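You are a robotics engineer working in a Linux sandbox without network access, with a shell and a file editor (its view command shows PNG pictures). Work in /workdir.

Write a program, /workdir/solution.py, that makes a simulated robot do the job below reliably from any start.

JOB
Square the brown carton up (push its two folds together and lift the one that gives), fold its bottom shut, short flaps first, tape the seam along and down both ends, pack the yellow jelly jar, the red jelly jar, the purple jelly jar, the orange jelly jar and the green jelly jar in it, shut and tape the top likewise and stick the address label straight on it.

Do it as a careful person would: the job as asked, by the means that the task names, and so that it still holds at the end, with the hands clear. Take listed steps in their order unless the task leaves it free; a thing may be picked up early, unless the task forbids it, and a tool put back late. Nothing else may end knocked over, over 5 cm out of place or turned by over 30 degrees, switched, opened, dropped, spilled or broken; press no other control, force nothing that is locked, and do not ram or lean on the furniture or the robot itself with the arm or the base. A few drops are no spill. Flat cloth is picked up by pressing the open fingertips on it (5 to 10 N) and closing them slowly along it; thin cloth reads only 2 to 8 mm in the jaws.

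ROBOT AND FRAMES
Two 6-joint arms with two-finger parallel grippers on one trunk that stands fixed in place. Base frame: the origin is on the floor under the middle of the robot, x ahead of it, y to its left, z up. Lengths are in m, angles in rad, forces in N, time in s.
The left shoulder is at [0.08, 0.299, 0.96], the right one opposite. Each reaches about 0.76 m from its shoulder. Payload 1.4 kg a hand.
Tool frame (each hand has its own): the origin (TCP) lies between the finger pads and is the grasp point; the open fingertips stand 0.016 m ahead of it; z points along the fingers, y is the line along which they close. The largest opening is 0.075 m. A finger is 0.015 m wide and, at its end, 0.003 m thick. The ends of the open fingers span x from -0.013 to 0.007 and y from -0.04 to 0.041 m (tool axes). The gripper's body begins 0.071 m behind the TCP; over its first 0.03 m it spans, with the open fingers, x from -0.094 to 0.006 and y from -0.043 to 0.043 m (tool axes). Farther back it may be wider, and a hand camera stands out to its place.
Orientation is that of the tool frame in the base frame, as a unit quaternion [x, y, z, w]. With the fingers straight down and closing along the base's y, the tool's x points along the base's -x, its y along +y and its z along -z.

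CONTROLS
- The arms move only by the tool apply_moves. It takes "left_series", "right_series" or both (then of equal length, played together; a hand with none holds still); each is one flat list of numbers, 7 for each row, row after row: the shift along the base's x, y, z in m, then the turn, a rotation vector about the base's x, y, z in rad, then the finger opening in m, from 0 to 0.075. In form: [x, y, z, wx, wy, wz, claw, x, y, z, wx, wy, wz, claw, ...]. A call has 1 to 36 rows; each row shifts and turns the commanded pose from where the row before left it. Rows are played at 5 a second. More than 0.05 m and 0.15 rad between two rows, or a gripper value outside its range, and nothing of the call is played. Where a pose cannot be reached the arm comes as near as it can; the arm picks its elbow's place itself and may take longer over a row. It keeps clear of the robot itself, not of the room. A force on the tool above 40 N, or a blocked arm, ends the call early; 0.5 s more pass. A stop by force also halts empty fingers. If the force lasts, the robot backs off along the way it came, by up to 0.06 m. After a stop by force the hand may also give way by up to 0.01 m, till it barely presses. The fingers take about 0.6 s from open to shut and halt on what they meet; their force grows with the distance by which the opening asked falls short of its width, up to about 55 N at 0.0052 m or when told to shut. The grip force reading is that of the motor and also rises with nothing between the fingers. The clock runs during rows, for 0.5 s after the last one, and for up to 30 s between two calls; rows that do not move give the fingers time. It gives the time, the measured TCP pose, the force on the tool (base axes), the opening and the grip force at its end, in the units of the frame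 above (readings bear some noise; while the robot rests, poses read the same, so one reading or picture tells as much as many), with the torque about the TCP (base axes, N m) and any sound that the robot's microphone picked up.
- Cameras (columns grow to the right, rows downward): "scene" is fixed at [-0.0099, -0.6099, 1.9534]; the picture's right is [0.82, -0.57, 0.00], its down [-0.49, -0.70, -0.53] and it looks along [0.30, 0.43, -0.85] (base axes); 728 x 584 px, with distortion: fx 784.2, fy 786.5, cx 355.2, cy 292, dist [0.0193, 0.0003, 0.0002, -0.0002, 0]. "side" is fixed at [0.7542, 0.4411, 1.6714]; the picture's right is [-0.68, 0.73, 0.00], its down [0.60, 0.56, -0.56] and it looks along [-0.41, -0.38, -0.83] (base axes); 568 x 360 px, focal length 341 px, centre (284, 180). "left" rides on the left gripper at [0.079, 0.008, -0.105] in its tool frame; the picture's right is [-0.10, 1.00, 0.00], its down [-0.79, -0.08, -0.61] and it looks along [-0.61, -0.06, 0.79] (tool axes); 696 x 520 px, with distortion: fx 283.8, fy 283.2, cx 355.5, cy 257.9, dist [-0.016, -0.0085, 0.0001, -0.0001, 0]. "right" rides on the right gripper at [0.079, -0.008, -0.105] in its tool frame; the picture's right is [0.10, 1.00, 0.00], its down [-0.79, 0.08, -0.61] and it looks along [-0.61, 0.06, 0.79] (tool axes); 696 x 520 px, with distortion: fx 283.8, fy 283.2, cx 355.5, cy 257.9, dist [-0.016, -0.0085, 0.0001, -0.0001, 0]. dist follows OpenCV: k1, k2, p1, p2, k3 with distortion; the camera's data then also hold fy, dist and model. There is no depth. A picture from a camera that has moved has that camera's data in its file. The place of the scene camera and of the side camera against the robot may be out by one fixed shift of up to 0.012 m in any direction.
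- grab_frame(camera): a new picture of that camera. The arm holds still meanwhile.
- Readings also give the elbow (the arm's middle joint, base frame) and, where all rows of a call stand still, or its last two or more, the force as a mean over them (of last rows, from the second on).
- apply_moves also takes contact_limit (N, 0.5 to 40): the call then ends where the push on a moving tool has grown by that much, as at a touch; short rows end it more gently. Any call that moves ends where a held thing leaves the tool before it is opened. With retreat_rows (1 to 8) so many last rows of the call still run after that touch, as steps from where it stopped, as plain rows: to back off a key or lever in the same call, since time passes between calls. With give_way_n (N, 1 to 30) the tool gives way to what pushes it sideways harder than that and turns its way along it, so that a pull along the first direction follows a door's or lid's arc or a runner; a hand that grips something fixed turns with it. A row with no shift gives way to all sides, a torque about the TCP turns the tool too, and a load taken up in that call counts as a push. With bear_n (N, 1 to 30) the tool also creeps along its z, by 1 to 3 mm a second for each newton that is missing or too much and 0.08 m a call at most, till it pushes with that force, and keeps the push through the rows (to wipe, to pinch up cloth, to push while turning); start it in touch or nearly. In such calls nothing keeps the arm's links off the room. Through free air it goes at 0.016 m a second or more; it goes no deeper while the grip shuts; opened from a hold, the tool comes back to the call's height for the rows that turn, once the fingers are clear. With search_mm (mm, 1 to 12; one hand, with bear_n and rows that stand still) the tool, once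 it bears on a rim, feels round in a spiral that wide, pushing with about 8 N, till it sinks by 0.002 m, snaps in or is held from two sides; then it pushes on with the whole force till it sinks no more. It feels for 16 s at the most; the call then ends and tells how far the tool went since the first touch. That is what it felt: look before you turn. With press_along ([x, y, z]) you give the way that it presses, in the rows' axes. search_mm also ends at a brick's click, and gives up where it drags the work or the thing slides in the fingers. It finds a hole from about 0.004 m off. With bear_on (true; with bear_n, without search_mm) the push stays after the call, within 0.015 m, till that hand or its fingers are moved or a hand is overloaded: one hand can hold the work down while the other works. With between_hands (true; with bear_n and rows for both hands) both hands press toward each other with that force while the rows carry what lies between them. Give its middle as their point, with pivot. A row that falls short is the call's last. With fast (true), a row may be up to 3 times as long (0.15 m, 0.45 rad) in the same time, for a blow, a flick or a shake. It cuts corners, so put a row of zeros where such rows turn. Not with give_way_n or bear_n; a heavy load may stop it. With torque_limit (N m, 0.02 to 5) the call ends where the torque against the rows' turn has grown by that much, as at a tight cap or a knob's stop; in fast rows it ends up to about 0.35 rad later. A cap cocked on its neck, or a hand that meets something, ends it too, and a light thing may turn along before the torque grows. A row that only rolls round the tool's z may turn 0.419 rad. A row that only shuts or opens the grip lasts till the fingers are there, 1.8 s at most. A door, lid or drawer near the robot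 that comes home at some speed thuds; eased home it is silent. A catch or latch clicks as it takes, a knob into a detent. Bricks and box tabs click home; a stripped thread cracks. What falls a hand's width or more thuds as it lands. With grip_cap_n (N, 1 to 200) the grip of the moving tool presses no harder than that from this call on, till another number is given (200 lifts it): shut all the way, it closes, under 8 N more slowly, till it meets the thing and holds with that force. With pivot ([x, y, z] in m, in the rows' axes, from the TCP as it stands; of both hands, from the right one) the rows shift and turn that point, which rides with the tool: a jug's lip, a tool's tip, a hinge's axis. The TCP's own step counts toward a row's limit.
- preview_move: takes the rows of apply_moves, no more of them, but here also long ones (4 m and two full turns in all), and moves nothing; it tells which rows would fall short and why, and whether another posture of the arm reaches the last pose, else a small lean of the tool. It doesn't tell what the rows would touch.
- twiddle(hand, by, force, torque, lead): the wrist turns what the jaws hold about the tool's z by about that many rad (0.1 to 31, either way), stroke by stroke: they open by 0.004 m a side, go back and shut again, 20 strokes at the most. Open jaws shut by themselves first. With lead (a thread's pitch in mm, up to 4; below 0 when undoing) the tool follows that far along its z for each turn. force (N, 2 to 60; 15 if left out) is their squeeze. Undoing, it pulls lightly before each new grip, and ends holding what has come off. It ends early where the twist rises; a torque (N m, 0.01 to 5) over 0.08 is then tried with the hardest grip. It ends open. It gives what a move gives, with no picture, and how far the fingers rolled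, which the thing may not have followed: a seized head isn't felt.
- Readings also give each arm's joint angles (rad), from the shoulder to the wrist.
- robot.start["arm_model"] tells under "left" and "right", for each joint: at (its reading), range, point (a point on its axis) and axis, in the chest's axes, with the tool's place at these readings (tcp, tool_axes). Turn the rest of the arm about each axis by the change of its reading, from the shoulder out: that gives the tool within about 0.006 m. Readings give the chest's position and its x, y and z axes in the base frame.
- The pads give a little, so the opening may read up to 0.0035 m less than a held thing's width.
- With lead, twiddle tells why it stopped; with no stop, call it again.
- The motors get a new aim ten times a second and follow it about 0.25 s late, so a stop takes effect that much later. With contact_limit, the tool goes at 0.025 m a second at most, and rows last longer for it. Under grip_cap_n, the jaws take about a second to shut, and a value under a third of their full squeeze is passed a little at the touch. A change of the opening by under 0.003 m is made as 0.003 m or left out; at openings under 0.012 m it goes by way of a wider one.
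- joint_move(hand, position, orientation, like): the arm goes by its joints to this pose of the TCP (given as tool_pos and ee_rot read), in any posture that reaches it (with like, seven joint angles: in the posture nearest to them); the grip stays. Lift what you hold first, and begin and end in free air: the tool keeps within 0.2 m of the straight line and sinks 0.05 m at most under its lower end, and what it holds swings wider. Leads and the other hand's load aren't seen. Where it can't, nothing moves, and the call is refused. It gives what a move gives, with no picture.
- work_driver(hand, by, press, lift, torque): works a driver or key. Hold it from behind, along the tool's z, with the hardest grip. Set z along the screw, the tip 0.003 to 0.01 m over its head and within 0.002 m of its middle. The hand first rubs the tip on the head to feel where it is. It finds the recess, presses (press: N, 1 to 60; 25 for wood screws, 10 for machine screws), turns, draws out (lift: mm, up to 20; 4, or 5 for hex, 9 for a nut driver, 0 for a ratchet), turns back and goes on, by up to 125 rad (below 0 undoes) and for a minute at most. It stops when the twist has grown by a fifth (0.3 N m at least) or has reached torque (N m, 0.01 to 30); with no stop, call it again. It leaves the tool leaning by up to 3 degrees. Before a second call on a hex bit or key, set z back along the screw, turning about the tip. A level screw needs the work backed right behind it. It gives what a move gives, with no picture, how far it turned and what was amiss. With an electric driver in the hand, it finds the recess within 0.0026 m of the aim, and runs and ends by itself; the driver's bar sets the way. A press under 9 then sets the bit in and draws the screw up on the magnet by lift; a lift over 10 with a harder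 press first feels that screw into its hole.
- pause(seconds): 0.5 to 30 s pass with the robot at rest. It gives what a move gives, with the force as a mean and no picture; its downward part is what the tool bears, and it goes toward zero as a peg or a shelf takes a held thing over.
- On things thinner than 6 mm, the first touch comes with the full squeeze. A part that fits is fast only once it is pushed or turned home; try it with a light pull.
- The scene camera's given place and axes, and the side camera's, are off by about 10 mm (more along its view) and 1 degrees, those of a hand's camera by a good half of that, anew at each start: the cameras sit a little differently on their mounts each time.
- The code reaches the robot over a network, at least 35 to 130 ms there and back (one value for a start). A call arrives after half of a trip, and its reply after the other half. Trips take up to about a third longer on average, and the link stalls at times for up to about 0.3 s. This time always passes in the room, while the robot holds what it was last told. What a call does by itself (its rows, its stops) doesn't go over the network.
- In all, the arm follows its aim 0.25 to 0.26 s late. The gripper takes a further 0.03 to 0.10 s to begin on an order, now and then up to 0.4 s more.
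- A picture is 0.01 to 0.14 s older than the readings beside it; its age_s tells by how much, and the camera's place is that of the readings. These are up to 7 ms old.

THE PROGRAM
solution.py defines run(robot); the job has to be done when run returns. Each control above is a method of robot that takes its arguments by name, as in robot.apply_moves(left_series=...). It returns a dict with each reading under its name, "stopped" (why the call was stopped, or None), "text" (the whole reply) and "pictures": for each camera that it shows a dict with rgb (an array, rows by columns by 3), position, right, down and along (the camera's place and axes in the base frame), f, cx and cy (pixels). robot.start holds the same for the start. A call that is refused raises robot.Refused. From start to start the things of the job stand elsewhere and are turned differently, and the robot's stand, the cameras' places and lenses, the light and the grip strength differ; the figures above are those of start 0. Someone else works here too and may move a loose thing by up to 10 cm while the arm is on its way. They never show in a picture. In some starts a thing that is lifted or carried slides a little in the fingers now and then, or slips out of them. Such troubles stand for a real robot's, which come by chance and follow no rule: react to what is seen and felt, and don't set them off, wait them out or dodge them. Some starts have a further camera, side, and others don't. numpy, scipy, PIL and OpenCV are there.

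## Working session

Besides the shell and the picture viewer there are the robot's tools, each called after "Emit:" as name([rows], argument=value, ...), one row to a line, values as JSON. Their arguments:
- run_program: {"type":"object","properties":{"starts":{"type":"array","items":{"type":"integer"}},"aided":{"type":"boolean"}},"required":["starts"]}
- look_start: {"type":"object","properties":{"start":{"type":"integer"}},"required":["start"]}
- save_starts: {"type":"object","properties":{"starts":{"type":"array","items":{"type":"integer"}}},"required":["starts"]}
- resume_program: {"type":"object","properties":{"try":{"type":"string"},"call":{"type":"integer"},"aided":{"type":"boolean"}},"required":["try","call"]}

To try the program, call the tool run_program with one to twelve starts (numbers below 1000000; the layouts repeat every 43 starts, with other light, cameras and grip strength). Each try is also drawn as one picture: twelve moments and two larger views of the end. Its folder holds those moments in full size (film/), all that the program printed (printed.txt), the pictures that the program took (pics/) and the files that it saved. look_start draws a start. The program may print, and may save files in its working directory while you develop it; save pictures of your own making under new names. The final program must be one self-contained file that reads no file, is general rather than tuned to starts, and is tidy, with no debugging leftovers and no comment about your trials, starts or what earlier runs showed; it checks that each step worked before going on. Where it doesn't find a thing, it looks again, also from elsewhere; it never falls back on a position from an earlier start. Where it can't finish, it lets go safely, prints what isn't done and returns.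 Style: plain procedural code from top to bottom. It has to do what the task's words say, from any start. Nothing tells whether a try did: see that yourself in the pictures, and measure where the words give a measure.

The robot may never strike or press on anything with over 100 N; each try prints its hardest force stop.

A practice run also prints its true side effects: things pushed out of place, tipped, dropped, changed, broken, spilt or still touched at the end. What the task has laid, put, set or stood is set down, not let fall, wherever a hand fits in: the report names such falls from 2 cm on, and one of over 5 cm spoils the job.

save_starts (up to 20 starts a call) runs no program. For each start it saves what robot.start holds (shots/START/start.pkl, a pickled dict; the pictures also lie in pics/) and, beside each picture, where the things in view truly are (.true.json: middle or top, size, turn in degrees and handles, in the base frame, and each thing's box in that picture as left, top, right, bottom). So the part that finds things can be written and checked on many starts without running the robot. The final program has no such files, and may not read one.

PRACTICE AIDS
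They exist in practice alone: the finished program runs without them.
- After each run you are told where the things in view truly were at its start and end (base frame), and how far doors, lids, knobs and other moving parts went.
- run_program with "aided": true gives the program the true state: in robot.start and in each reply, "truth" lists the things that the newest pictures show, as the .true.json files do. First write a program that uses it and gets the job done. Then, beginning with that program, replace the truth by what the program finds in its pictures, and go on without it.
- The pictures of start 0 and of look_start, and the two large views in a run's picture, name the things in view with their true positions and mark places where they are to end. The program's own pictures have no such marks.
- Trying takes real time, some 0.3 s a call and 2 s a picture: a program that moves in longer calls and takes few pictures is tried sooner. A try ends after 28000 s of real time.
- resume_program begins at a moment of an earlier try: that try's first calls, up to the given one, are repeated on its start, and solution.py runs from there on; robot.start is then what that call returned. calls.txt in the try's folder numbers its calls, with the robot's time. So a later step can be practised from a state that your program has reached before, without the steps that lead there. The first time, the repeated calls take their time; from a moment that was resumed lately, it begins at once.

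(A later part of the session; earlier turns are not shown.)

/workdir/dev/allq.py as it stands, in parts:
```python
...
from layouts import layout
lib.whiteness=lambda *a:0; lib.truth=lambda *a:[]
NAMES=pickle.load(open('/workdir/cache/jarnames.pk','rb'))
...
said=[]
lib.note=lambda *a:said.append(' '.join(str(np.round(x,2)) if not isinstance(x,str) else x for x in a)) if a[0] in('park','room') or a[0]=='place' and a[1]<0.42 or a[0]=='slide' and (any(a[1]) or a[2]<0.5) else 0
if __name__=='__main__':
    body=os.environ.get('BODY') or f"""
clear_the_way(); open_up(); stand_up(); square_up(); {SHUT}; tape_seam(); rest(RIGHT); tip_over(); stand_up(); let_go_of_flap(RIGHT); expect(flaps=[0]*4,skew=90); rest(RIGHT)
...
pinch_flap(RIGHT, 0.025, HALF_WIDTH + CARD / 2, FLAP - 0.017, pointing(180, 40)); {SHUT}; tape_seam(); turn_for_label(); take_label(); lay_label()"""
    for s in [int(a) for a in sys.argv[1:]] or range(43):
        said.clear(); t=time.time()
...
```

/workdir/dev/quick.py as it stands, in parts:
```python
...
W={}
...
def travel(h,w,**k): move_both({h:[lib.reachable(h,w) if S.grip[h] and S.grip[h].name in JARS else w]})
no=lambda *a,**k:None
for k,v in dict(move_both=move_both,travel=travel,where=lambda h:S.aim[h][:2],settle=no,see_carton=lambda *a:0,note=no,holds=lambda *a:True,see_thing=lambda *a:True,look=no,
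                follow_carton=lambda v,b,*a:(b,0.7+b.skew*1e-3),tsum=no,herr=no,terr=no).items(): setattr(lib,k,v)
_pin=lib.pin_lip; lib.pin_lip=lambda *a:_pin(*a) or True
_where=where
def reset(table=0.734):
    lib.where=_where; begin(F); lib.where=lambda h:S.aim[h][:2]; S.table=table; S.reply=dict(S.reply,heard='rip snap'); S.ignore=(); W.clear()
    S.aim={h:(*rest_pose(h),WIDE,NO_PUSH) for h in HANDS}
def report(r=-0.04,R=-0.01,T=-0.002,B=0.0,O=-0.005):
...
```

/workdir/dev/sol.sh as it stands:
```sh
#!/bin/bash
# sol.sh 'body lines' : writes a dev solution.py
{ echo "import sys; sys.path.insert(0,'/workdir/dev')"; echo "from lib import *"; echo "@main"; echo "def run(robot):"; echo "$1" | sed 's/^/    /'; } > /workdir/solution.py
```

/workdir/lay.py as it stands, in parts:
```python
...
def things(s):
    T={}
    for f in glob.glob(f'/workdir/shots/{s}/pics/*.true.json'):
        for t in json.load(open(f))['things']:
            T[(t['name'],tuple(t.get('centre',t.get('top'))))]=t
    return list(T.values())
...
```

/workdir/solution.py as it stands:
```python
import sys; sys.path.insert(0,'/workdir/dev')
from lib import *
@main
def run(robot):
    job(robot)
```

```bash
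cd /workdir && cat src/b_motion.py src/c_room.py
```

```text
# ---------------------------------------------------------------- moving the arms
# Poses are given as they truly are; the arm's errors are taken out on the way to the robot.

S = SimpleNamespace()


class Trouble(Exception):
    """A step did not work."""


def begin(robot):
    S.robot, S.reply, S.box, S.things = robot, robot.start, None, {}
    S.errors = {LEFT: np.zeros(12), RIGHT: np.zeros(12), SCENE: np.zeros(6)}
    S.joints = {h: joint_readings(h, S.reply) for h in HANDS}
    S.slack = {h: np.zeros(6) for h in HANDS}
    S.trim = {h: np.zeros(6) for h in HANDS}
    S.load = {h: NO_LOAD for h in HANDS}
    S.held = {h: balls() for h in HANDS}
    S.grip = {h: None for h in HANDS}
    S.adrift, S.swaying, S.taken_from, S.packed, S.untaped = set(), False, {}, {h: [] for h in HANDS}, set(HANDS)
    S.aim = {h: (None, None, WIDE, NO_PUSH) for h in HANDS}
    S.command = {h: read_pose(h) for h in HANDS}
    S.aim = {h: (*where(h), min(opening(h), WIDE), NO_PUSH) for h in HANDS}


def call(name, **arguments):
    if name == "grab_frame" and S.swaying:
        call("pause", seconds=0.5)
    try:
        reply = getattr(S.robot, name)(**arguments)
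    except S.robot.Refused as refusal:
        raise Trouble(f"the robot refused a call ({refusal})")
    S.swaying = name in ("apply_moves", "joint_move")
    S.reply = {**S.reply, **reply} if name == "grab_frame" else reply
    for h in HANDS:
        q = joint_readings(h, S.reply)
        S.slack[h] = np.clip(S.slack[h] - (q - S.joints[h]), -BACKLASH, BACKLASH)
        S.joints[h] = q
    return reply


def read_pose(hand):
    return np.array(S.reply[hand + "_tool_pos"]), Rotation.from_quat(S.reply[hand + "_ee_rot"]).as_matrix()


def where(hand):
    q = S.joints[hand]
    return forward(hand, q + sag(q) + S.slack[hand] + S.errors[hand][:6] - FLEX * torques(hand, q, S.aim[hand][3]))


def opening(hand):
    return S.reply[hand + "_opening"]


def holds(hand, least, most):
    return least < opening(hand) < most and S.reply[hand + "_gripper_force"] > 10


def holds_flap(hand):
    return holds(hand, 0.001, 0.007)


def busy(hand):
    return S.grip[hand] or S.aim[hand][3].any() or holds_flap(hand)


def force(hand):
    return np.array(S.reply.get(hand + "_mean force", S.reply[hand + "_ft_force"]))


def motor_angles(hand, p, R):
    q, stretch = inverse(hand, p, R)
    return q - sag(q) - S.errors[hand][:6], stretch


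def reserve(hand, p, R):
    """Least distance of any joint from its limit at this pose; below zero it is out of reach."""
    q, stretch = motor_angles(hand, p, R)
    return min((q - JOINT_LOW).min(), (JOINT_HIGH - q).min(), 8 * stretch)


def reachable(hand, waypoint):
    """The waypoint, turned about the fingertips or the held thing as far as the joints' limits need it."""
    p, R, *rest = waypoint
    if reserve(hand, p, R) > 0.03:
        return waypoint
    spot = S.grip[hand].p if S.grip[hand] else TIP
    low, high = np.maximum(JOINT_LOW + 0.04, (-3, -3, 0.54, -3, -3, -3)), JOINT_HIGH - 0.04

    def reached(q):
        return forward(hand, q + sag(q) + S.errors[hand][:6])

    def shortfall(q):
        place, axes = reached(q)
        return np.r_[place - p + (axes - R) @ spot, 0.01 * rotvec(axes @ R.T)]

    best = least_squares(shortfall, np.clip(motor_angles(hand, p, R)[0], low, high), bounds=(low, high))
    if np.linalg.norm(best.fun) > 0.012:
        raise Trouble(f"a place is out of the {hand} arm's reach")
    return *reached(best.x), *rest


def jacobian(hand, q):
    """Motion of the fingertips and turn of the hand per joint."""
    p, R = forward(hand, q)
    moved = [forward(hand, q + 1e-5 * d) for d in np.eye(6)]
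    return np.column_stack([np.r_[p1 - p + (R1 - R) @ TIP, rotvec(R1 @ R.T)] for p1, R1 in moved]) / 1e-5


def torques(hand, q, push):
    """What the joints exert to push with the fingertips and to bear the hand's load."""
    weight, middle = S.load[hand]
    lever = forward(hand, q)[1] @ (middle - TIP)
    return jacobian(hand, q).T @ (push + weight * np.r_[EZ, np.cross(lever, EZ)])


def command_for(hand, p, R, push):
    """The pose to command so that the soft arm rests at p, R while it exerts push."""
    q = motor_angles(hand, p, R)[0]
    if push.any() or S.load[hand][0]:
        give = torques(hand, q, push) * (1 / STIFFNESS + FLEX)
        q = q + give / max(1, np.linalg.norm(jacobian(hand, q)[:3] @ give) / MOST_GIVE)
    return forward(hand, np.clip(q + S.trim[hand], JOINT_LOW, JOINT_HIGH))


def pose(hand, p=None, R=None, claw=None, push=None):
    """A waypoint; what is left out stays as the hand is aimed now."""
    if push is not None and len(push) == 3:
        push = np.r_[push, 0, 0, 0]
    return tuple(old if new is None else new for old, new in zip(S.aim[hand], (p, R, claw, push)))


def blend(a, b, share):
    return a[0] + share * (b[0] - a[0]), turn(share * rotvec(b[1] @ a[1].T)) @ a[1]


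def between(a, b, share):
    return *blend(a, b, share), b[2], a[3] + share * (b[3] - a[3])


def rows_along(paths, speed):
    """Rows for hands that pass their waypoints together, at speed m/s."""
    rows, last = {h: [] for h in paths}, {h: S.aim[h] for h in paths}
    for k in range(max(map(len, paths.values()))):
        goal = {h: reachable(h, path[min(k, len(path) - 1)]) for h, path in paths.items()}
        count = max(max(np.linalg.norm(goal[h][0] - last[h][0]) / (speed / 5), np.linalg.norm(goal[h][3] - last[h][3]) / 3,
                        np.linalg.norm(rotvec(goal[h][1] @ last[h][1].T)) / min(0.13, 0.05 + speed / 2)) for h in paths)
        count = max(1, int(np.ceil(count - 1e-6)))
        for h in paths:
            rows[h] += [between(last[h], goal[h], (i + 1) / count) for i in range(count)]
        last = goal
    return rows


def aim_here(hand):
    """Aims the hand where it is, and gives the command that keeps it there."""
    S.trim[hand], S.aim[hand] = np.zeros(6), (*where(hand), S.aim[hand][2], NO_PUSH)
    return command_for(hand, *S.aim[hand][:2], NO_PUSH)


def play(rows):
    for first in range(0, len(next(iter(rows.values()))), 36):
        series, commands = {}, {}
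        for h in rows:
            commands[h], numbers = [S.command[h]], []
            for p, R, claw, push in rows[h][first:first + 36]:
                (p0, R0), (p1, R1) = commands[h][-1], command_for(h, p, R, push)
                share = 1 / max(1, np.linalg.norm(p1 - p0) / 0.049, np.linalg.norm(rotvec(R1 @ R0.T)) / 0.148)
                shift, spin = share * (p1 - p0), share * rotvec(R1 @ R0.T)
                commands[h].append((p0 + shift, turn(spin) @ R0))
                numbers += [*shift, *spin, np.clip(claw, 0, WIDE)]
            series[h + "_series"] = [float(v) for v in numbers]
        stopped = call("apply_moves", **series)["stopped"]
        for h in rows:
            S.command[h], S.aim[h] = commands[h][-1], rows[h][:first + 36][-1]
            if any(key.startswith(h + " hand out of reach") for key in S.reply):
                S.adrift.add(h)
        if stopped:
            for h in HANDS:
                S.adrift.add(h)
                S.command[h] = aim_here(h)
            raise Trouble(f"a move was stopped ({stopped})")


def move_both(paths, speed=0.2):
    play(rows_along(paths, speed))


def together(*steps, speed):
    move_both({h: [step[h] for step in steps] for h in HANDS}, speed)


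def move(hand, *path, speed=0.2):
    move_both({hand: path}, speed)


def push_with(hand, push):
    move(hand, pose(hand, push=push))


def shift(hand, by, claw=None, speed=0.2):
    move(hand, pose(hand, S.aim[hand][0] + by, claw=claw), speed=speed)


def miss(hand, in_depth=False):
    """By how much the fingertips and the hand's turn fall short of their aim; along its push only if in_depth."""
    (p, R), (goal, axes, _, push) = where(hand), S.aim[hand]
    short = goal - p + (axes - R) @ TIP
    if push[:3].any() and not in_depth:
        short -= unit(push[:3]) * (short @ unit(push[:3]))
    return np.r_[short, rotvec(axes @ R.T)]


def settle(*hands, within=0.0015, most=6, in_depth=False):
    """Nudges the motors, with up to most newtons, until friction and load no longer keep the hands off their aims."""
    for _ in range(5):
        off = [h for h in hands if np.linalg.norm(miss(h, in_depth) * (1, 1, 1, 0.1, 0.1, 0.1)) > within]
        if not off:
            return
        for h in off:
            J = jacobian(h, S.joints[h])
            trim = S.trim[h] + 0.8 * np.linalg.solve(J.T @ J + 1e-5 * np.eye(6), J.T @ miss(h, in_depth))
            S.trim[h] = trim / max(1, np.max(abs(trim * STIFFNESS) / (most * LEVERS)))
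        move_both({h: [S.aim[h]] * 2 for h in off})


def ease(*hands):
    """The hands stay, but push no more."""
    for hand in hands:
        S.trim[hand] = np.zeros(6)
    move_both({h: [pose(h, push=NO_PUSH)] * 2 for h in hands})


def anchor(hand):
    """In free air: makes the robot's commanded pose known again."""
    S.adrift.discard(hand)
    p, R = aim_here(hand)
    with suppress(Trouble):
        call("joint_move", hand=hand, position=p.tolist(), orientation=Rotation.from_matrix(R).as_quat().tolist())
        S.command[hand] = p, R


def look(camera, picture=None):
    """A picture with what is needed to place it."""
    view = dict(picture or call("grab_frame", camera=camera)["pictures"][camera], hand=camera)
    view["smooth"] = cv2.GaussianBlur(view["rgb"].astype(np.float32), (0, 0), 0.7)
    view["arms"] = np.vstack([pose_balls(h, (*where(h), opening(h))) for h in HANDS if h != camera])
    if camera in HANDS:
        q = S.joints[camera]
        p, R = forward(camera, q)
        view.update(joints=q, slack=S.slack[camera] - FLEX * torques(camera, q, S.aim[camera][3]), claw=opening(camera),
                    mount=(R.T @ (view["position"] - p), R.T @ camera_axes(view)))
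    return place_view(view)


def place_view(view):
    errors = S.errors[view["hand"]]
    if view["hand"] in HANDS:
        view["place"], view["axes"] = hand_camera_pose(view, errors)
    else:
        view["place"], view["axes"] = view["position"] + errors[:3], turn(errors[3:]) @ camera_axes(view)
    view["free"] = free_pixels(view)
    return view


# x, y, z of the left hand, its tilt outward, its lean and its roll; the right hand mirrors them.
SURVEY = [(0.29, 0.42, 1.00, -8, 0, -35), (0.29, 0.44, 0.95, 25, -15, 10), (0.43, 0.34, 1.04, 30, -15, -50),
          (0.35, 0.24, 0.95, 35, -35, -90), (0.39, 0.15, 0.97, 10, -30, -70), (0.47, 0.20, 1.02, 27, -5, 80),
          (0.37, 0.27, 0.93, 25, -10, 70), (0.24, 0.23, 0.95, 50, 25, 80), (0.30, 0.22, 1.02, 5, 10, 0)]


def survey_pose(hand, x, y, z, tilt, lean, roll):
    s = SIDE[hand]
    R = rot_z(np.arctan2(s * (y - 0.3), x - 0.06)) @ rot_y(-rad(tilt)) @ rot_x(rad(s * lean)) @ pointing() @ rot_z(rad(s * roll))
    return vec(x, s * y, z), R, WIDE, NO_PUSH


def calibrate():
    """Looks over the table from many sides and learns the arms' errors from the pictures."""
    views = [look(h, S.robot.start["pictures"][h]) for h in HANDS]
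    for entry in SURVEY:
        move_both({h: [survey_pose(h, *entry)] * 2 for h in HANDS})
        views += [look(h) for h in HANDS]
    errors, S.doubt, S.points = solve_errors(views)
    S.errors.update(errors)
    S.aim = {h: (*where(h), WIDE, NO_PUSH) for h in HANDS}
    return [place_view(v) for v in views]


# ---------------------------------------------------------------- keeping clear
# The arms are balls (x, y, z, radius); everything else is boxes (middle, axes, half sizes).

def balls(*rows):
    return np.array(rows, float).reshape(-1, 4)


UPPER_BALLS = balls(*[(0, 0, z, 0.045) for z in (0.09, 0.15, 0.21, 0.264)])
FORE_BALLS = balls(*[(x, 0, 0.06, 0.036) for x in (0.03, 0.08, 0.13, 0.18)])
WRIST_BALLS = balls((0, 0.015, 0, 0.04), (0, -0.015, 0, 0.04), (0.03, 0, 0.06, 0.03), (WRIST, 0, 0.07, 0.04))
PALM_BALLS = balls(*[(x, y, -0.058, 0.02) for x in (-0.01, -0.044, -0.078) for y in (-0.028, 0.028)],
                   *[(-0.044, 0, z, 0.036) for z in (-0.09, -0.125, -0.16, -0.185)],
                   (0.015, 0, -0.112, 0.012), (0.045, 0, -0.112, 0.012), (0.085, 0.01, -0.112, 0.024), (0.085, -0.01, -0.112, 0.024))
FINGER_BALLS = balls((0, 0.002, 0.011, 0.006), *[(x, 0.006, -0.004, 0.008) for x in (0.001, -0.014, -0.029)],
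                     *[(x, 0.01, -0.022, 0.012) for x in (-0.003, -0.027, -0.05)],
                     *[(x, 0.015, -0.039, 0.016) for x in (-0.007, -0.04, -0.074)])
ROBOT_BOXES = [(vec(0, 0, 0.76), np.eye(3), vec(0.15, 0.41, 0.1)), (vec(-0.02, 0, 1.1), np.eye(3), vec(0.1, 0.12, 0.3))]


def placed(group, p, R):
    return np.column_stack([group[:, :3] @ R.T + p, group[:, 3]])


def arm_balls(hand, q, claw):
    finger = FINGER_BALLS + (0, claw / 2, 0, 0)
    tool = np.vstack([PALM_BALLS, finger, finger * (1, -1, 1, 1), S.held[hand]])
    return np.vstack([placed(g, *frame) for g, frame in zip((UPPER_BALLS, FORE_BALLS, WRIST_BALLS, tool), links(hand, q))])


def pose_balls(hand, waypoint):
    return arm_balls(hand, inverse(hand, *waypoint[:2])[0], waypoint[2])


def gaps(group, boxes, others=balls()):
    """For each ball, its distance from the nearest box or other ball."""
    gap = np.full(group.shape[:-1], 1.0)
    for middle, axes, half in boxes:
        out = abs((group[..., :3] - middle) @ axes) - half
        gap = np.minimum(gap, np.linalg.norm(np.maximum(out, 0), axis=-1) + np.minimum(out.max(-1), 0))
    if len(others):
        apart = cdist(group[..., :3].reshape(-1, 3), others[:, :3]) - others[:, 3]
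        gap = np.minimum(gap, apart.min(1).reshape(gap.shape))
    return gap - group[..., 3]


def slab(top, beyond=-1.0):
    return vec(beyond + 1, 0, top - 0.5), np.eye(3), vec(1, 2, 0.5)


def other_arm(hand):
    return pose_balls(OTHER[hand], S.aim[OTHER[hand]])


def route(hand, goal):
    """Joint angles of a short way to the goal on which every part of the arm keeps or gains room."""
    claw = max(goal[2], S.aim[hand][2])
    ends = np.array([inverse(hand, *w[:2])[0] for w in (S.aim[hand], goal)])
    groups = [([slab(S.table + CLUTTER, 0.26), slab(S.table + 0.3, BACK)], balls()), (ROBOT_BOXES, balls()),
              (carton_boxes(), balls()), ([], other_arm(hand))]
    at_ends = np.array([arm_balls(hand, q, claw) for q in ends])
    room_at_ends = [gaps(at_ends, *g) for g in groups]

    def cost(vias):
        corners = np.vstack([ends[0], vias, ends[1]])
        steps = abs(np.diff(corners, axis=0)).max(1)
        way = np.vstack([np.linspace(a, b, 2 + int(d / 0.09))[1:] for a, b, d in zip(corners, corners[1:], steps)])
        swept = np.array([arm_balls(hand, q, claw) for q in way])
        away = np.linalg.norm(swept[:, None, :, :3] - at_ends[:, :, :3], axis=3)
        outward = np.einsum("nbi,in->nb", swept[:, 12:, :2] - ARM_BASE[hand][:2], [np.cos(way[:, 0]), np.sin(way[:, 0])])
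        lack = max(0, (0.06 + swept[:, 12:, 3] - outward).max())
        for group, room in zip(groups, room_at_ends):
            need = np.minimum(0.03, (room - 0.006 + 0.15 * away).min(1))
            lack += max(0, (need - gaps(swept, *group)).max())
        return lack, steps.sum()

    low, high = JOINT_LOW + 0.15 + S.errors[hand][:6], JOINT_HIGH - 0.15 + S.errors[hand][:6]
    best = np.linspace(*ends, 4)[1:3]
    lack, length = cost(best)
    chance = np.random.default_rng(0)
    for attempt in range(600):
        if lack < 0.001 and (attempt == 0 or attempt > 40):
            break
        change = chance.normal(0, chance.choice([0.04, 0.12, 0.35]), (2, 6)) * chance.integers(0, 2, (2, 6))
        trial = np.clip(best + (change[0] if attempt % 3 == 0 else change), low, high)
        result = cost(trial)
        if 100 * result[0] + result[1] < 100 * lack + length:
            best, (lack, length) = trial, result
    if lack > 0.012:
        raise Trouble(f"no free way for the {hand} arm")
    return np.vstack([ends[0], best, ends[1]])


def travel(hand, goal, speed=0.25):
    """Takes the hand through free air to a pose."""
    if hand in S.adrift:
        anchor(hand)
    corners = route(hand, reachable(hand, goal))
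    way = np.vstack([np.linspace(a, b, 2 + int(abs(b - a).max() / 0.12))[1:] for a, b in zip(corners, corners[1:])])
    S.trim[hand] = np.zeros(6)
    claws = np.where(np.arange(len(way)) < len(way) // 2, max(goal[2], S.aim[hand][2]), goal[2])
    move(hand, *[(*forward(hand, q), claw, NO_PUSH) for q, claw in zip(way, claws)], speed=speed)
```

```bash
cd /workdir && python3 - <<'E'
import re
s=open('dev/quick.py').read()
s=s.replace("holds=lambda *a:True,","holds=lambda *a:True,holds_flap=lambda h:h in PIN_,whiteness=lambda v,p,R:float(p[2]>0.83),tape_missing=lambda *a:False,")
s=s.replace("no=lambda *a,**k:None","no=lambda *a,**k:None; PIN_=set()")
s=s.replace("_where=where\n","""_where=where; _close,_letgo,_check=lib.close,lib.let_go_of_flap,lib.check_flap
def close(h):
    _close(h)
    if sys._getframe(1).f_code.co_name=='pinch_flap': PIN_.add(h)
lib.close=close; lib.let_go_of_flap=lambda h:(PIN_.discard(h),_letgo(h)); lib.check_flap=lambda h:PIN_.add(h); lib.miss=lambda *a:np.zeros(6); lib.force=lambda h:0*EZ; S.views=[]
""")
s=s.replace("S.ignore=(); W.clear()","S.ignore=(); W.clear(); PIN_.clear()")
s=re.sub(r'\nSHUT=.*','',s)
open('dev/quick.py','w').write(s)
s=open('dev/allq.py').read()
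s=s.replace("lib.whiteness=lambda *a:0; ","")
s=s.replace("    S.ignore=()\n","    S.ignore=(); S.reach={h:max(LEAST_TABLE[h],*(SIDE[h]*S.things[n].p[1] for n in JARS)) for h in HANDS}\n")
a=s.index("    body=os.environ"); b=s.index("    for s in [int")
s=s[:a]+"    body=os.environ.get('BODY') or 'for _t,_f,*_a in STEPS[1:]: _f(*_a)'\n"+s[b:]
s=s.replace("in('park','room')","in('park','room','draw')")
open('dev/allq.py','w').write(s)
E
time python3 dev/allq.py 17 2>&1 | tail -5; cat dev/layouts.py | head -30
```

```text
17 slide [0.02 0.   0.  ] 1.0  approach.r[r-0.08] look_at_top.l[r-0.15] tip_over.l[B-3] take_jar.r[r-0.09 B-15] 5s
import sys; sys.path.insert(0,'/workdir/dev')
from data import *
TAB=0.734
def layout(s):
    g=lambda n:tr(s,n)
    c=(g('brown carton') or g('brown carton inside'))[0]; b=carton(0,0,TAB,c['yaw'],2,[0]*4,LYING,0); o=vec(*(c.get('centre') or vec(*c['top'])+rot_z(rad(c['yaw']+90))@vec(0.045,0,0))[:2])-b.boxes[6][0][:2]
    b=carton(*o,TAB,c['yaw'],2,[0]*4,LYING,0)
    t=(g('red tape gun') or [dict(yaw=0,centre=(0.5,-0.3))])[0]; G=rot_z(rad(t['yaw'])); gun=(vec(*t['centre'][:2],TAB+0.03)-G@vec(-0.1383,0.0499,0),G)
    l=(g('address label') or [dict(yaw=-90,centre=(0.55,0.3,0.815))])[0]; return b,gun,l,[vec(*j['centre'][:2],TAB) for j in g('jelly jar')]
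if __name__=='__main__':
    ims=[]; k=260
    P=lambda p:(int((0.62-p[1])*k),int((0.78-p[0])*k))
    def rect(im,m,A,h,col):
        cv2.polylines(im,[cv2.convexHull(np.array([P(m+A@(c*h)) for c in CORNERS]))],True,col,1)
    names={}
    for s in range(43):
        im=np.full((int(0.56*k),int(1.24*k),3),255,np.uint8)
        try: b,gun,l,J=layout(s)
        except Exception as e: print(s,repr(e)); continue
        for bx in b.boxes: rect(im,*bx,(150,100,30))
        for bx in boxes_at(*gun,gun_shape(GUN_DIMS)[1]): rect(im,*bx,(255,0,0))
        for j in J: cv2.circle(im,P(j),6,(0,150,0),-1)
        for t in lay.things(s):
            n=t['name']
            if 'carton' in n or 'jar' in n or 'gun' in n or 'size' not in t: continue
            names.setdefault(n,[]).append(t['size']); rect(im,vec(*(t.get('centre') or t['top'])),rot_z(rad(t['yaw'])),vec(*t['size'])/2,(0,0,255) if 'label' in n else (120,120,120))
        rect(im,vec(0.425,0.02,0),rot_z(rad(-126)),vec(0.11,0.075,0),(255,0,255))
        cv2.putText(im,str(s),(2,12),0,0.45,(0,0,0)); im[-1]=0; im[:,-1]=0; ims.append(im)
    pack(ims,1620); print({n:(len(v),np.max(v,0)) for n,v in names.items()})
real	0m7.175s
user	0m5.487s
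sys	0m0.345s
```

```bash
cd /workdir && dev/sol.sh "job(robot)" && (time python3 dev/dry.py) 2>&1 | tail -12
```

```text
end 0 883
travel.l[r0.04 ] travel.r[r0.04 ] together.r[r0.04 ] stand_up.r[r0.10 ] fold.r[r0.15 ] close.l[O-17 B-15] let_go_of_flap.l[r0.10 ] close.r[r0.12 O-18 B-15] roll.r[O-5 ] roll.l[O-5 ] lift_off.l[r0.14 ] hand_over.l[O-17 ] hand_over.r[r0.04 O-17 ] set_down.r[B-14] take_jar.l[r0.13 ] pack_jar.l[r0.04 ] set_down.l[B-14] take_jar.r[r0.04 ] pack_jar.r[r0.04 ] take_label.l[B-3]

real	1m31.430s
user	1m26.891s
sys	0m2.145s
```

```bash
cd /workdir && export OMP_NUM_THREADS=1 OPENBLAS_NUM_THREADS=1; (python3 dev/allq.py $(seq 0 2 42) > /tmp/a0.txt 2>&1 &  python3 dev/allq.py $(seq 1 2 41) > /tmp/a1.txt 2>&1; wait); sort -n /tmp/a0.txt /tmp/a1.txt | sed -E 's/look_at_top.l\[r-0.15\]//; s/take_jar.r\[r-0.0[0-9] B-1[45]\]//; s/approach.r\[r-0.0[0-9]\]//; s/0\. +/0 /g; s/ +/ /g' | cut -c1-330
```

```text
0 park yellow left 0 [0.4 0.31 0.73] 1 stand_jar.l[T-3] tip_over.l[B-3] 5s
1 park purple left 0 [0.44 0.31 0.73] 1; park yellow left 0 [0.47 0.41 0.73] 0.76; slide [ 0 0.04 -30 ] 1.0; park red left 20 [0.47 0.41 0.73] 0.79 approach.l[r-0.11] take_jar.l[r-0.11 B-15] stand_jar.l[T-3] 9s
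2 park purple left 52 [0.47 0.23 0.73] 1 stand_jar.l[T-3] 4s
3 park yellow left 0 [0.47 0.31 0.73] 1 stand_jar.l[T-3] hover.l[B-2] tip_over.l[B-10] 4s
4 slide [ 0.02 0.04 -20 ] 0.88 approach.r[r-0.12] take_jar.l[r-0.04 B-15] take_jar.r[r-0.12 B-15] 6s
5 slide [ 0.02 0.08 10 ] 1.0 approach.l[r-0.06] take_jar.l[r-0.07 B-15] 13s
6 park yellow left 0 [0.37 0.33 0.73] 1 stand_jar.l[T-3] 5s
7 slide [ 0 0.06 -20 ] 1.0; park red left 24 [0.47 0.31 0.73] 0.71 take_jar.l[r-0.06 B-15] stand_jar.l[T-3] 14s
8 park yellow left 0 [0.44 0.31 0.73] 1 stand_jar.l[T-3] hover.l[B-2] tip_over.l[B-10] 5s
9 park yellow left 52 [0.4 0.33 0.73] 1; slide [ 0 -0.02 0 ] 1.0; room approach.l[r-0.04] take_jar.l[r-0.06 B-16] stand_jar.l[T-3] stand_up.r[r-0.11] look_at_top.l[r-0.28] tip_over.l[B-12] take_label.l[B-8 O-23] lay_label.l[O-18] 6s
10 slide [ 0.02 0 -10 ] 1.0 5s
11 park yellow left 0 [0.47 0.31 0.73] 1; park red left 0 [0.37 0.31 0.73] 1; slide [ 0 0.06 -40 ] 1.0 approach.l[r-0.07] take_jar.l[r-0.08 B-15] stand_jar.l[T-3] stand_up.r[r-0.06] 13s
12 park yellow left 0 [0.4 0.31 0.73] 1; slide [ 0.02 0.02 -10 ] 0.83 stand_jar.l[T-3] 5s
13 park red left 8 [0.4 0.31 0.73] 1; park green right 20 [ 0.47 -0.54 0.73] 1; room take_jar.l[r-0.06 B-15] stand_jar.l[T-3] stand_up.r[r-0.09] hover.l[B-1] look_at_top.l[r-0.28] tip_over.l[B-10] stand_jar.r[T-3] take_label.l[B-8 O-23] lay_label.l[O-18] 6s
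14 park yellow left 0 [0.44 0.31 0.73] 1; slide [-0.02 0.02 10 ] 0.86 take_jar.l[r-0.04 B-15] stand_jar.l[T-3] 6s
15 park yellow left 0 [0.37 0.31 0.73] 0.75; slide [ 0.02 0.06 -10 ] 1.0; park purple left 28 [0.47 0.47 0.73] 1 approach.l[r-0.04] take_jar.l[r-0.06 B-15] stand_jar.l[T-3] 11s
16 slide [ -0.02 0.02 -20 ] 0.95 approach.l[r-0.13] take_jar.l[r-0.06 B-15] take_label.l[r-0.07 B-9] 7s
17 slide [0.02 0 0 ] 1.0 tip_over.l[B-3] 4s
18 park red left 0 [0.4 0.31 0.73] 1 approach.l[r-0.10] take_jar.l[r-0.11 B-15] stand_jar.l[T-3] tip_over.l[B-7] 5s
19 park red left 0 [0.47 0.41 0.73] 0.95; park yellow left 0 [0.37 0.41 0.73] 0.81; slide [ 0.02 0 -10 ] 0.9; room; room approach.l[r-0.11] take_jar.l[r-0.11 B-15] stand_jar.l[T-3] stand_up.r[r-0.08] look_at_top.l[r-0.43] tip_over.l[B-12] take_label.l[B-8 O-41] lay_label.l[O-22] 6s
20 park yellow left 40 [0.47 0.31 0.73] 0.75 take_jar.l[r-0.06 B-17] stand_jar.l[T-3] hover.l[B-2] tip_over.l[B-10] 6s
21 park red left 0 [0.47 0.31 0.73] 1; park purple left 0 [0.37 0.31 0.73] 1; park yellow right 44 [ 0.42 -0.38 0.73] 1; slide [ 0 0.04 -20 ] 1.0; place 0.41 0.02 -117; park orange right 28 [ 0.47 -0.6 0.73] 1; room; room approach.l[r-0.07] take_jar.l[r-0.08 B-15] stand_jar.l[T-3] take_jar.r[r-0.06 B-17] stand_jar.r[T-3] stand_u
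22 slide [-0.02 0.02 0 ] 1.0 take_jar.l[r-0.05 B-15] 5s
23 slide [ 0.04 0 13.5 ] -0.16; slide [0 0 0.] 0.14; room open_carton.r[O-12] look_at_top.l[r-0.28] tip_over.l[B-12] take_jar.l[r-0.05 B-15] take_label.l[B-8 O-23] lay_label.l[O-18] 50s
24 park yellow left 0 [0.47 0.31 0.73] 1; slide [ 0.02 0 20 ] 1.0 take_jar.l[r-0.05 B-15] stand_jar.l[T-3] tip_over.l[B-1] 6s
25 park yellow left 0 [0.42 0.3 0.73] 1; park purple left 28 [0.47 0.42 0.73] 0.73 approach.l[r-0.09] take_jar.l[r-0.09 B-15] stand_jar.l[T-3] 6s
26 park yellow left 0 [0.47 0.31 0.73] 1; slide [0.02 0.02 0 ] 0.9; park green right 20 [ 0.47 -0.57 0.73] 0.79 approach.l[r-0.05] take_jar.l[r-0.07 B-15] stand_jar.l[T-3] stand_jar.r[T-3] 7s
27 park yellow left 0 [0.37 0.3 0.73] 1; slide [ -0.04 0 -40 ] 1.0 approach.l[r-0.06] take_jar.l[r-0.07 B-15] stand_jar.l[T-3] 14s
28 park purple left 0 [0.37 0.41 0.73] 1; park yellow right 56 [ 0.47 -0.21 0.73] 1; park orange right 28 [ 0.42 -0.31 0.73] 1; room stand_jar.l[T-3] stand_up.r[r-0.09] approach.r[r-0.10] hover.l[B-1] look_at_top.l[r-0.28] tip_over.l[B-10] take_jar.r[r-0.10 B-15] stand_jar.r[T-3] take_label.l[B-8 O-23] lay_label.l[O-18] 7s
29 park red left 0 [0.47 0.33 0.73] 1; park yellow left 0 [0.37 0.31 0.73] 1; slide [ 0 0 -10.] 0.84; place 0.4 -0.0 -113; park green right 24 [ 0.47 -0.63 0.73] 0.79; room approach.l[r-0.07] take_jar.l[r-0.08 B-15] stand_jar.l[T-3] stand_up.r[r-0.12] hover.l[B-9] look_at_top.l[r-0.33] tip_over.r[r-0.19] stand_jar.r[T-3] take_la
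30 park red left 0 [0.4 0.4 0.73] 1 take_jar.l[r-0.04 B-15] stand_jar.l[T-3] 5s
31 slide [ 0 0.02 -30 ] 0.92 7s
32 park yellow left 0 [0.42 0.31 0.73] 1; slide [ 0.02 0.02 -10 ] 1.0 stand_jar.l[T-3] 6s
33 park yellow left 0 [0.4 0.32 0.73] 0.84; park red left 0 [0.47 0.36 0.73] 0.77 approach.l[r-0.06] take_jar.l[r-0.07 B-15] stand_jar.l[T-3] hover.l[B-2] tip_over.l[B-10] 5s
34 slide [ 0.09 0.08 20 ] 1.0; park yellow left 24 [0.47 0.21 0.73] 1 approach.l[r-0.09] take_jar.l[r-0.10 B-15] stand_jar.l[T-3] 24s
35 park purple left 0 [0.4 0.31 0.73] 1; park red left 0 [0.47 0.39 0.73] 1; park yellow right 56 [ 0.37 -0.62 0.73] 0.16; slide [0.06 0 0 ] 0.89; park green right 32 [ 0.47 -0.64 0.73] 1 approach.l[r-0.10] take_jar.l[r-0.10 B-15] stand_jar.l[T-3] approach.r[r-0.10] take_jar.r[r-0.10 B-15] stand_jar.r[T-3] 9s
36 park yellow left 0 [0.42 0.31 0.73] 1; slide [0.02 0.04 0 ] 0.93; park green right 20 [ 0.47 -0.6 0.73] 1 approach.l[r-0.06] take_jar.l[r-0.08 B-15] stand_jar.l[T-3] stand_jar.r[T-3] 7s
37 park purple left 20 [0.47 0.48 0.73] 0.78 approach.l[r-0.12] take_jar.l[r-0.12 B-15] stand_jar.l[T-3] 6s
38 take_jar.l[r-0.06 B-15] 4s
39 park yellow left 0 [0.4 0.31 0.73] 1; slide [-0.04 0 0 ] 0.99 approach.l[r-0.07] take_jar.l[r-0.09 B-15] stand_jar.l[T-3] approach.r[r-0.11] take_jar.r[r-0.11 B-15] 6s
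40 slide [ -0.02 0 -10 ] 0.85 take_jar.l[r-0.04 B-15] 5s
41 park purple left 0 [0.4 0.3 0.73] 1; park yellow left 20 [0.47 0.38 0.73] 0.77 approach.l[r-0.07] take_jar.l[r-0.08 B-15] stand_jar.l[T-3] 6s
42 park purple left 0 [0.42 0.31 0.73] 1; slide [ -0.02 0.12 -20 ] 1.0; park yellow right 52 [ 0.47 -0.44 0.73] 0.83; park orange right 28 [ 0.47 -0.62 0.73] 0.78; park green right 20 [ 0.47 -0.5 0.73] 1 stand_jar.l[T-3] approach.r[r-0.11] take_jar.r[r-0.11 B-15] stand_jar.r[T-3] 28s
```

Emit:
run_program(starts=[0,1,3,5,8,12,19,21,29,35,38,60], aided=true)

```text
start 0: the program ran to its end; ended at 1486 s after 847 calls; force stops 0; side effects: none; picture: runs/125_start0/film.png
truly, at the start (base frame, m): brown carton middle [0.471, 0.103, 0.742], turned -99.0 degrees; jelly jar middle [0.396, 0.29, 0.772], turned 55.0 degrees; brown carton inside top [0.427, 0.11, 0.818], turned -99.0 degrees; jelly jar middle [0.346, 0.448, 0.772], turned -96.0 degrees; jelly jar middle [0.46, 0.433, 0.772], turned 130.0 degrees; jelly jar middle [0.391, -0.45, 0.772], turned 171.0 degrees; jelly jar middle [0.492, -0.428, 0.772], turned 122.0 degrees; address label middle [0.542, 0.301, 0.815], turned -89.0 degrees; brown carton left bottom flap middle [0.393, 0.151, 0.748], turned to 0.0 degrees (shut 90.0, open 0.0); brown carton front bottom flap middle [0.383, 0.117, 0.742], turned to 0.0 degrees (shut 90.0, open 0.0); brown carton left wall middle [0.477, 0.138, 0.748], turned to 2.0 degrees (shut 90.0, open 0.0); label feeder middle [0.568, 0.302, 0.777], turned -89.0 degrees; red tape gun middle [0.499, -0.254, 0.769], turned 5.0 degrees; brown carton left top flap middle [0.561, 0.124, 0.748], turned to 0.0 degrees (shut 90.0, open 0.0); parcel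 twine middle [0.61, -0.44, 0.778], turned -90.0 degrees; brown carton front top flap middle [0.559, 0.089, 0.742], turned to 0.0 degrees (shut 90.0, open 0.0)
truly, at the end (base frame, m): brown carton middle [0.503, -0.021, 0.792], turned -121.0 degrees; jelly jar middle [0.46, 0.089, 0.78], turned 137.0 degrees; brown carton inside top [0.437, 0.019, 0.748], turned -121.0 degrees; jelly jar middle [0.38, -0.038, 0.78], turned -65.0 degrees; jelly jar middle [0.421, 0.029, 0.776], turned -9.0 degrees; jelly jar middle [0.455, -0.028, 0.779], turned -25.0 degrees; jelly jar middle [0.492, 0.032, 0.78], turned -112.0 degrees; address label middle [0.542, 0.301, 0.815], turned -89.0 degrees; brown carton back top flap middle [0.394, 0.037, 0.866], turned to 52.9 degrees (shut 90.0, open 0.0); brown carton right wall middle [0.378, -0.08, 0.792], turned to 87.7 degrees (shut 90.0, open 0.0); brown carton right top flap middle [0.397, -0.046, 0.84], turned to 88.7 degrees (shut 90.0, open 0.0); brown carton left top flap middle [0.475, 0.079, 0.84], turned to 88.4 degrees (shut 90.0, open 0.0); brown carton back wall middle [0.368, 0.053, 0.792], turned to 92.3 degrees (shut 90.0, open 0.0); red tape gun middle [0.499, -0.255, 0.769], turned 7.0 degrees; brown carton left wall middle [0.493, 0.112, 0.792], turned to 87.7 degrees (shut 90.0, open 0.0); brown carton front top flap middle [0.481, -0.008, 0.871], turned to 42.4 degrees (shut 90.0, open 0.0)
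truly, parts that move: brown carton left bottom flap turns from 90 (shut) to 0 (open) degrees: 0 at the start, 0 to 100.5 on the way, 89.7 at the end; brown carton front bottom flap turns from 90 (shut) to 0 (open) degrees: 0 at the start, -9.5 to 90.3 on the way, 90 at the end; brown carton left wall turns from 90 (shut) to 0 (open) degrees: 2 at the start, 2 to 108.2 on the way, 87.7 at the end; brown carton left top flap turns from 90 (shut) to 0 (open) degrees: 0 at the start, -1.3 to 106.1 on the way, 88.4 at the end; brown carton front top flap turns from 90 (shut) to 0 (open) degrees: 0 at the start, -10 to 90.3 on the way, 42.4 at the end; brown carton right bottom flap turns from 90 (shut) to 0 (open) degrees: -0 at the start, -1.3 to 101.9 on the way, 89.7 at the end; brown carton right wall turns from 90 (shut) to 0 (open) degrees: 2 at the start, 2 to 90.6 on the way, 87.7 at the end; brown carton right top flap turns from 90 (shut) to 0 (open) degrees: -0 at the start, -0 to 109.7 on the way, 88.7 at the end
shut and tape: a flap did not fold
shut and tape: a flap did not fold
shut and tape: a flap did not fold
shut and tape: a flap did not fold
shut and tape: the tape did not stick

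start 1: the program ran to its end; ended at 1622 s after 916 calls; force stops 0; side effects: none; picture: runs/125_start1/film.png
truly, at the start (base frame, m): brown carton middle [0.484, -0.119, 0.742], turned -62.0 degrees; jelly jar middle [0.536, 0.262, 0.772], turned -148.0 degrees; brown carton inside top [0.444, -0.14, 0.818], turned -62.0 degrees; jelly jar middle [0.624, 0.28, 0.772], turned -137.0 degrees; jelly jar middle [0.449, 0.091, 0.772], turned -89.0 degrees; jelly jar middle [0.407, -0.589, 0.772], turned -6.0 degrees; jelly jar middle [0.506, -0.574, 0.772], turned -143.0 degrees; address label middle [0.638, 0.14, 0.815], turned -79.0 degrees; brown carton back bottom flap middle [0.475, -0.293, 0.751], turned to 0.0 degrees (shut 90.0, open 0.0); brown carton right bottom flap middle [0.495, -0.323, 0.744], turned to -0.0 degrees (shut 90.0, open 0.0); gift tag box middle [0.62, 0.385, 0.755], turned -82.0 degrees; red tape gun middle [0.559, -0.433, 0.769], turned 10.0 degrees; brown carton front bottom flap middle [0.405, -0.161, 0.742], turned to 0.0 degrees (shut 90.0, open 0.0)
truly, at the end (base frame, m): brown carton middle [0.795, -0.001, 0.792], turned -116.0 degrees; jelly jar middle [0.742, 0.106, 0.78], turned 83.0 degrees; brown carton inside top [0.726, 0.032, 0.748], turned -116.0 degrees; jelly jar middle [0.679, -0.032, 0.78], turned -69.0 degrees; jelly jar middle [0.71, 0.039, 0.776], turned 52.0 degrees; jelly jar middle [0.745, -0.029, 0.78], turned 111.0 degrees; jelly jar middle [0.777, 0.033, 0.778], turned -56.0 degrees; address label middle [0.777, 0.18, 0.829], turned -24.0 degrees; red tape gun middle [0.568, -0.435, 0.769], turned 10.0 degrees; gift tag box middle [0.62, 0.385, 0.755], turned -82.0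 degrees; brown carton back top flap middle [0.656, 0.06, 0.881], turned to 2.6 degrees (shut 90.0, open 0.0)
truly, parts that move: brown carton back bottom flap turns from 90 (shut) to 0 (open) degrees: 0 at the start, -12.4 to 90.3 on the way, 90 at the end; brown carton right bottom flap turns from 90 (shut) to 0 (open) degrees: -0 at the start, -1.3 to 104.3 on the way, 89.7 at the end; brown carton front bottom flap turns from 90 (shut) to 0 (open) degrees: 0 at the start, -9.7 to 90.3 on the way, 90 at the end; brown carton left bottom flap turns from 90 (shut) to 0 (open) degrees: 0 at the start, 0 to 106.9 on the way, 89.7 at the end; brown carton back wall turns from 90 (shut) to 0 (open) degrees: 178 at the start, 69.8 to 178 on the way, 91.7 at the end; brown carton left wall turns from 90 (shut) to 0 (open) degrees: 2 at the start, 2 to 110.2 on the way, 87.9 at the end; brown carton back top flap turns from 90 (shut) to 0 (open) degrees: 0 at the start, -9.4 to 14.2 on the way, 2.6 at the end; brown carton left top flap turns from 90 (shut) to 0 (open) degrees: 0 at the start, -1.3 to 106.1 on the way, 87.9 at the end
square carton: the left hand has no hold of the jar
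pack jar: a move was stopped (stopped in row 5 (right hand): the held thing left the tool; the commanded pose is now the measured one)
shut and tape: a flap did not fold
shut and tape: a flap did not fold
shut and tape: a flap did not fold
shut and tape: a flap was missed
shut and tape: a flap was missed

start 3: the program ran to its end; ended at 1440 s after 815 calls; force stops 0; side effects: none; picture: runs/125_start3/film.png
truly, at the start (base frame, m): brown carton middle [0.495, 0.035, 0.742], turned -90.0 degrees; jelly jar middle [0.468, 0.208, 0.772], turned 140.0 degrees; brown carton inside top [0.45, 0.035, 0.818], turned -90.0 degrees; jelly jar middle [0.554, 0.397, 0.772], turned -69.0 degrees; jelly jar middle [0.424, 0.398, 0.772], turned 12.0 degrees; jelly jar middle [0.407, -0.493, 0.772], turned 92.0 degrees; jelly jar middle [0.571, -0.491, 0.772], turned 111.0 degrees; address label middle [0.59, 0.255, 0.815], turned -90.0 degrees; red tape gun middle [0.539, -0.353, 0.769], turned 5.0 degrees; brown carton right bottom flap middle [0.41, -0.15, 0.744], turned to -0.0 degrees (shut 90.0, open 0.0); gift tag box middle [0.62, 0.485, 0.755], turned -82.0 degrees; brown carton back bottom flap middle [0.406, -0.115, 0.751], turned to 0.0 degrees (shut 90.0, open 0.0); brown carton right wall middle [0.495, -0.15, 0.744], turned to 2.0 degrees (shut 90.0, open 0.0)
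truly, at the end (base frame, m): brown carton middle [0.497, -0.014, 0.792], turned -119.0 degrees; jelly jar middle [0.452, 0.09, 0.78], turned 0.0 degrees; brown carton inside top [0.43, 0.023, 0.748], turned -119.0 degrees; jelly jar middle [0.382, -0.04, 0.78], turned -111.0 degrees; jelly jar middle [0.412, 0.025, 0.776], turned -122.0 degrees; jelly jar middle [0.449, -0.034, 0.78], turned -97.0 degrees; jelly jar middle [0.485, 0.034, 0.779], turned 31.0 degrees; address label middle [0.59, 0.255, 0.815], turned -90.0 degrees; brown carton back top flap middle [0.359, 0.056, 0.881], turned to -1.0 degrees (shut 90.0, open 0.0); brown carton left top flap middle [0.468, 0.09, 0.86], turned to 57.8 degrees (shut 90.0, open 0.0); brown carton right top flap middle [0.39, -0.047, 0.857], turned to 62.3 degrees (shut 90.0, open 0.0); brown carton right wall middle [0.374, -0.077, 0.792], turned to 87.9 degrees (shut 90.0, open 0.0); brown carton back wall middle [0.36, 0.056, 0.792], turned to 92.1 degrees (shut 90.0, open 0.0); brown carton left wall middle [0.483, 0.119, 0.792], turned to 87.9 degrees (shut 90.0, open 0.0); brown carton front top flap middle [0.498, -0.015, 0.881], turned to -1.9 degrees (shut 90.0, open 0.0); brown carton right bottom flap middle [0.392, -0.043, 0.745], turned to 89.7 degrees (shut 90.0, open 0.0)
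truly, parts that move: brown carton right bottom flap turns from 90 (shut) to 0 (open) degrees: -0 at the start, -0 to 101 on the way, 89.7 at the end; brown carton back bottom flap turns from 90 (shut) to 0 (open) degrees: 0 at the start, -7.8 to 90.3 on the way, 90 at the end; brown carton right wall turns from 90 (shut) to 0 (open) degrees: 2 at the start, 2 to 92 on the way, 87.9 at the end; brown carton back wall turns from 90 (shut) to 0 (open) degrees: 178 at the start, 71.3 to 178 on the way, 92.1 at the end; brown carton left bottom flap turns from 90 (shut) to 0 (open) degrees: 0 at the start, 0 to 100.4 on the way, 89.7 at the end; brown carton right top flap turns from 90 (shut) to 0 (open) degrees: -0 at the start, -0 to 109.7 on the way, 62.3 at the end; brown carton front bottom flap turns from 90 (shut) to 0 (open) degrees: 0 at the start, -6.9 to 90.3 on the way, 90 at the end; brown carton left wall turns from 90 (shut) to 0 (open) degrees: 2 at the start, 2 to 108.7 on the way, 87.9 at the end
shut and tape: a short flap sprang up
shut and tape: a short flap sprang up
shut and tape: the carton is not to be seen
shut and tape: the carton is not to be seen
shut and tape: the carton is not to be seen

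start 5: the program ran to its end; ended at 1417 s after 808 calls; force stops 0; side effects: none; picture: runs/125_start5/film.png
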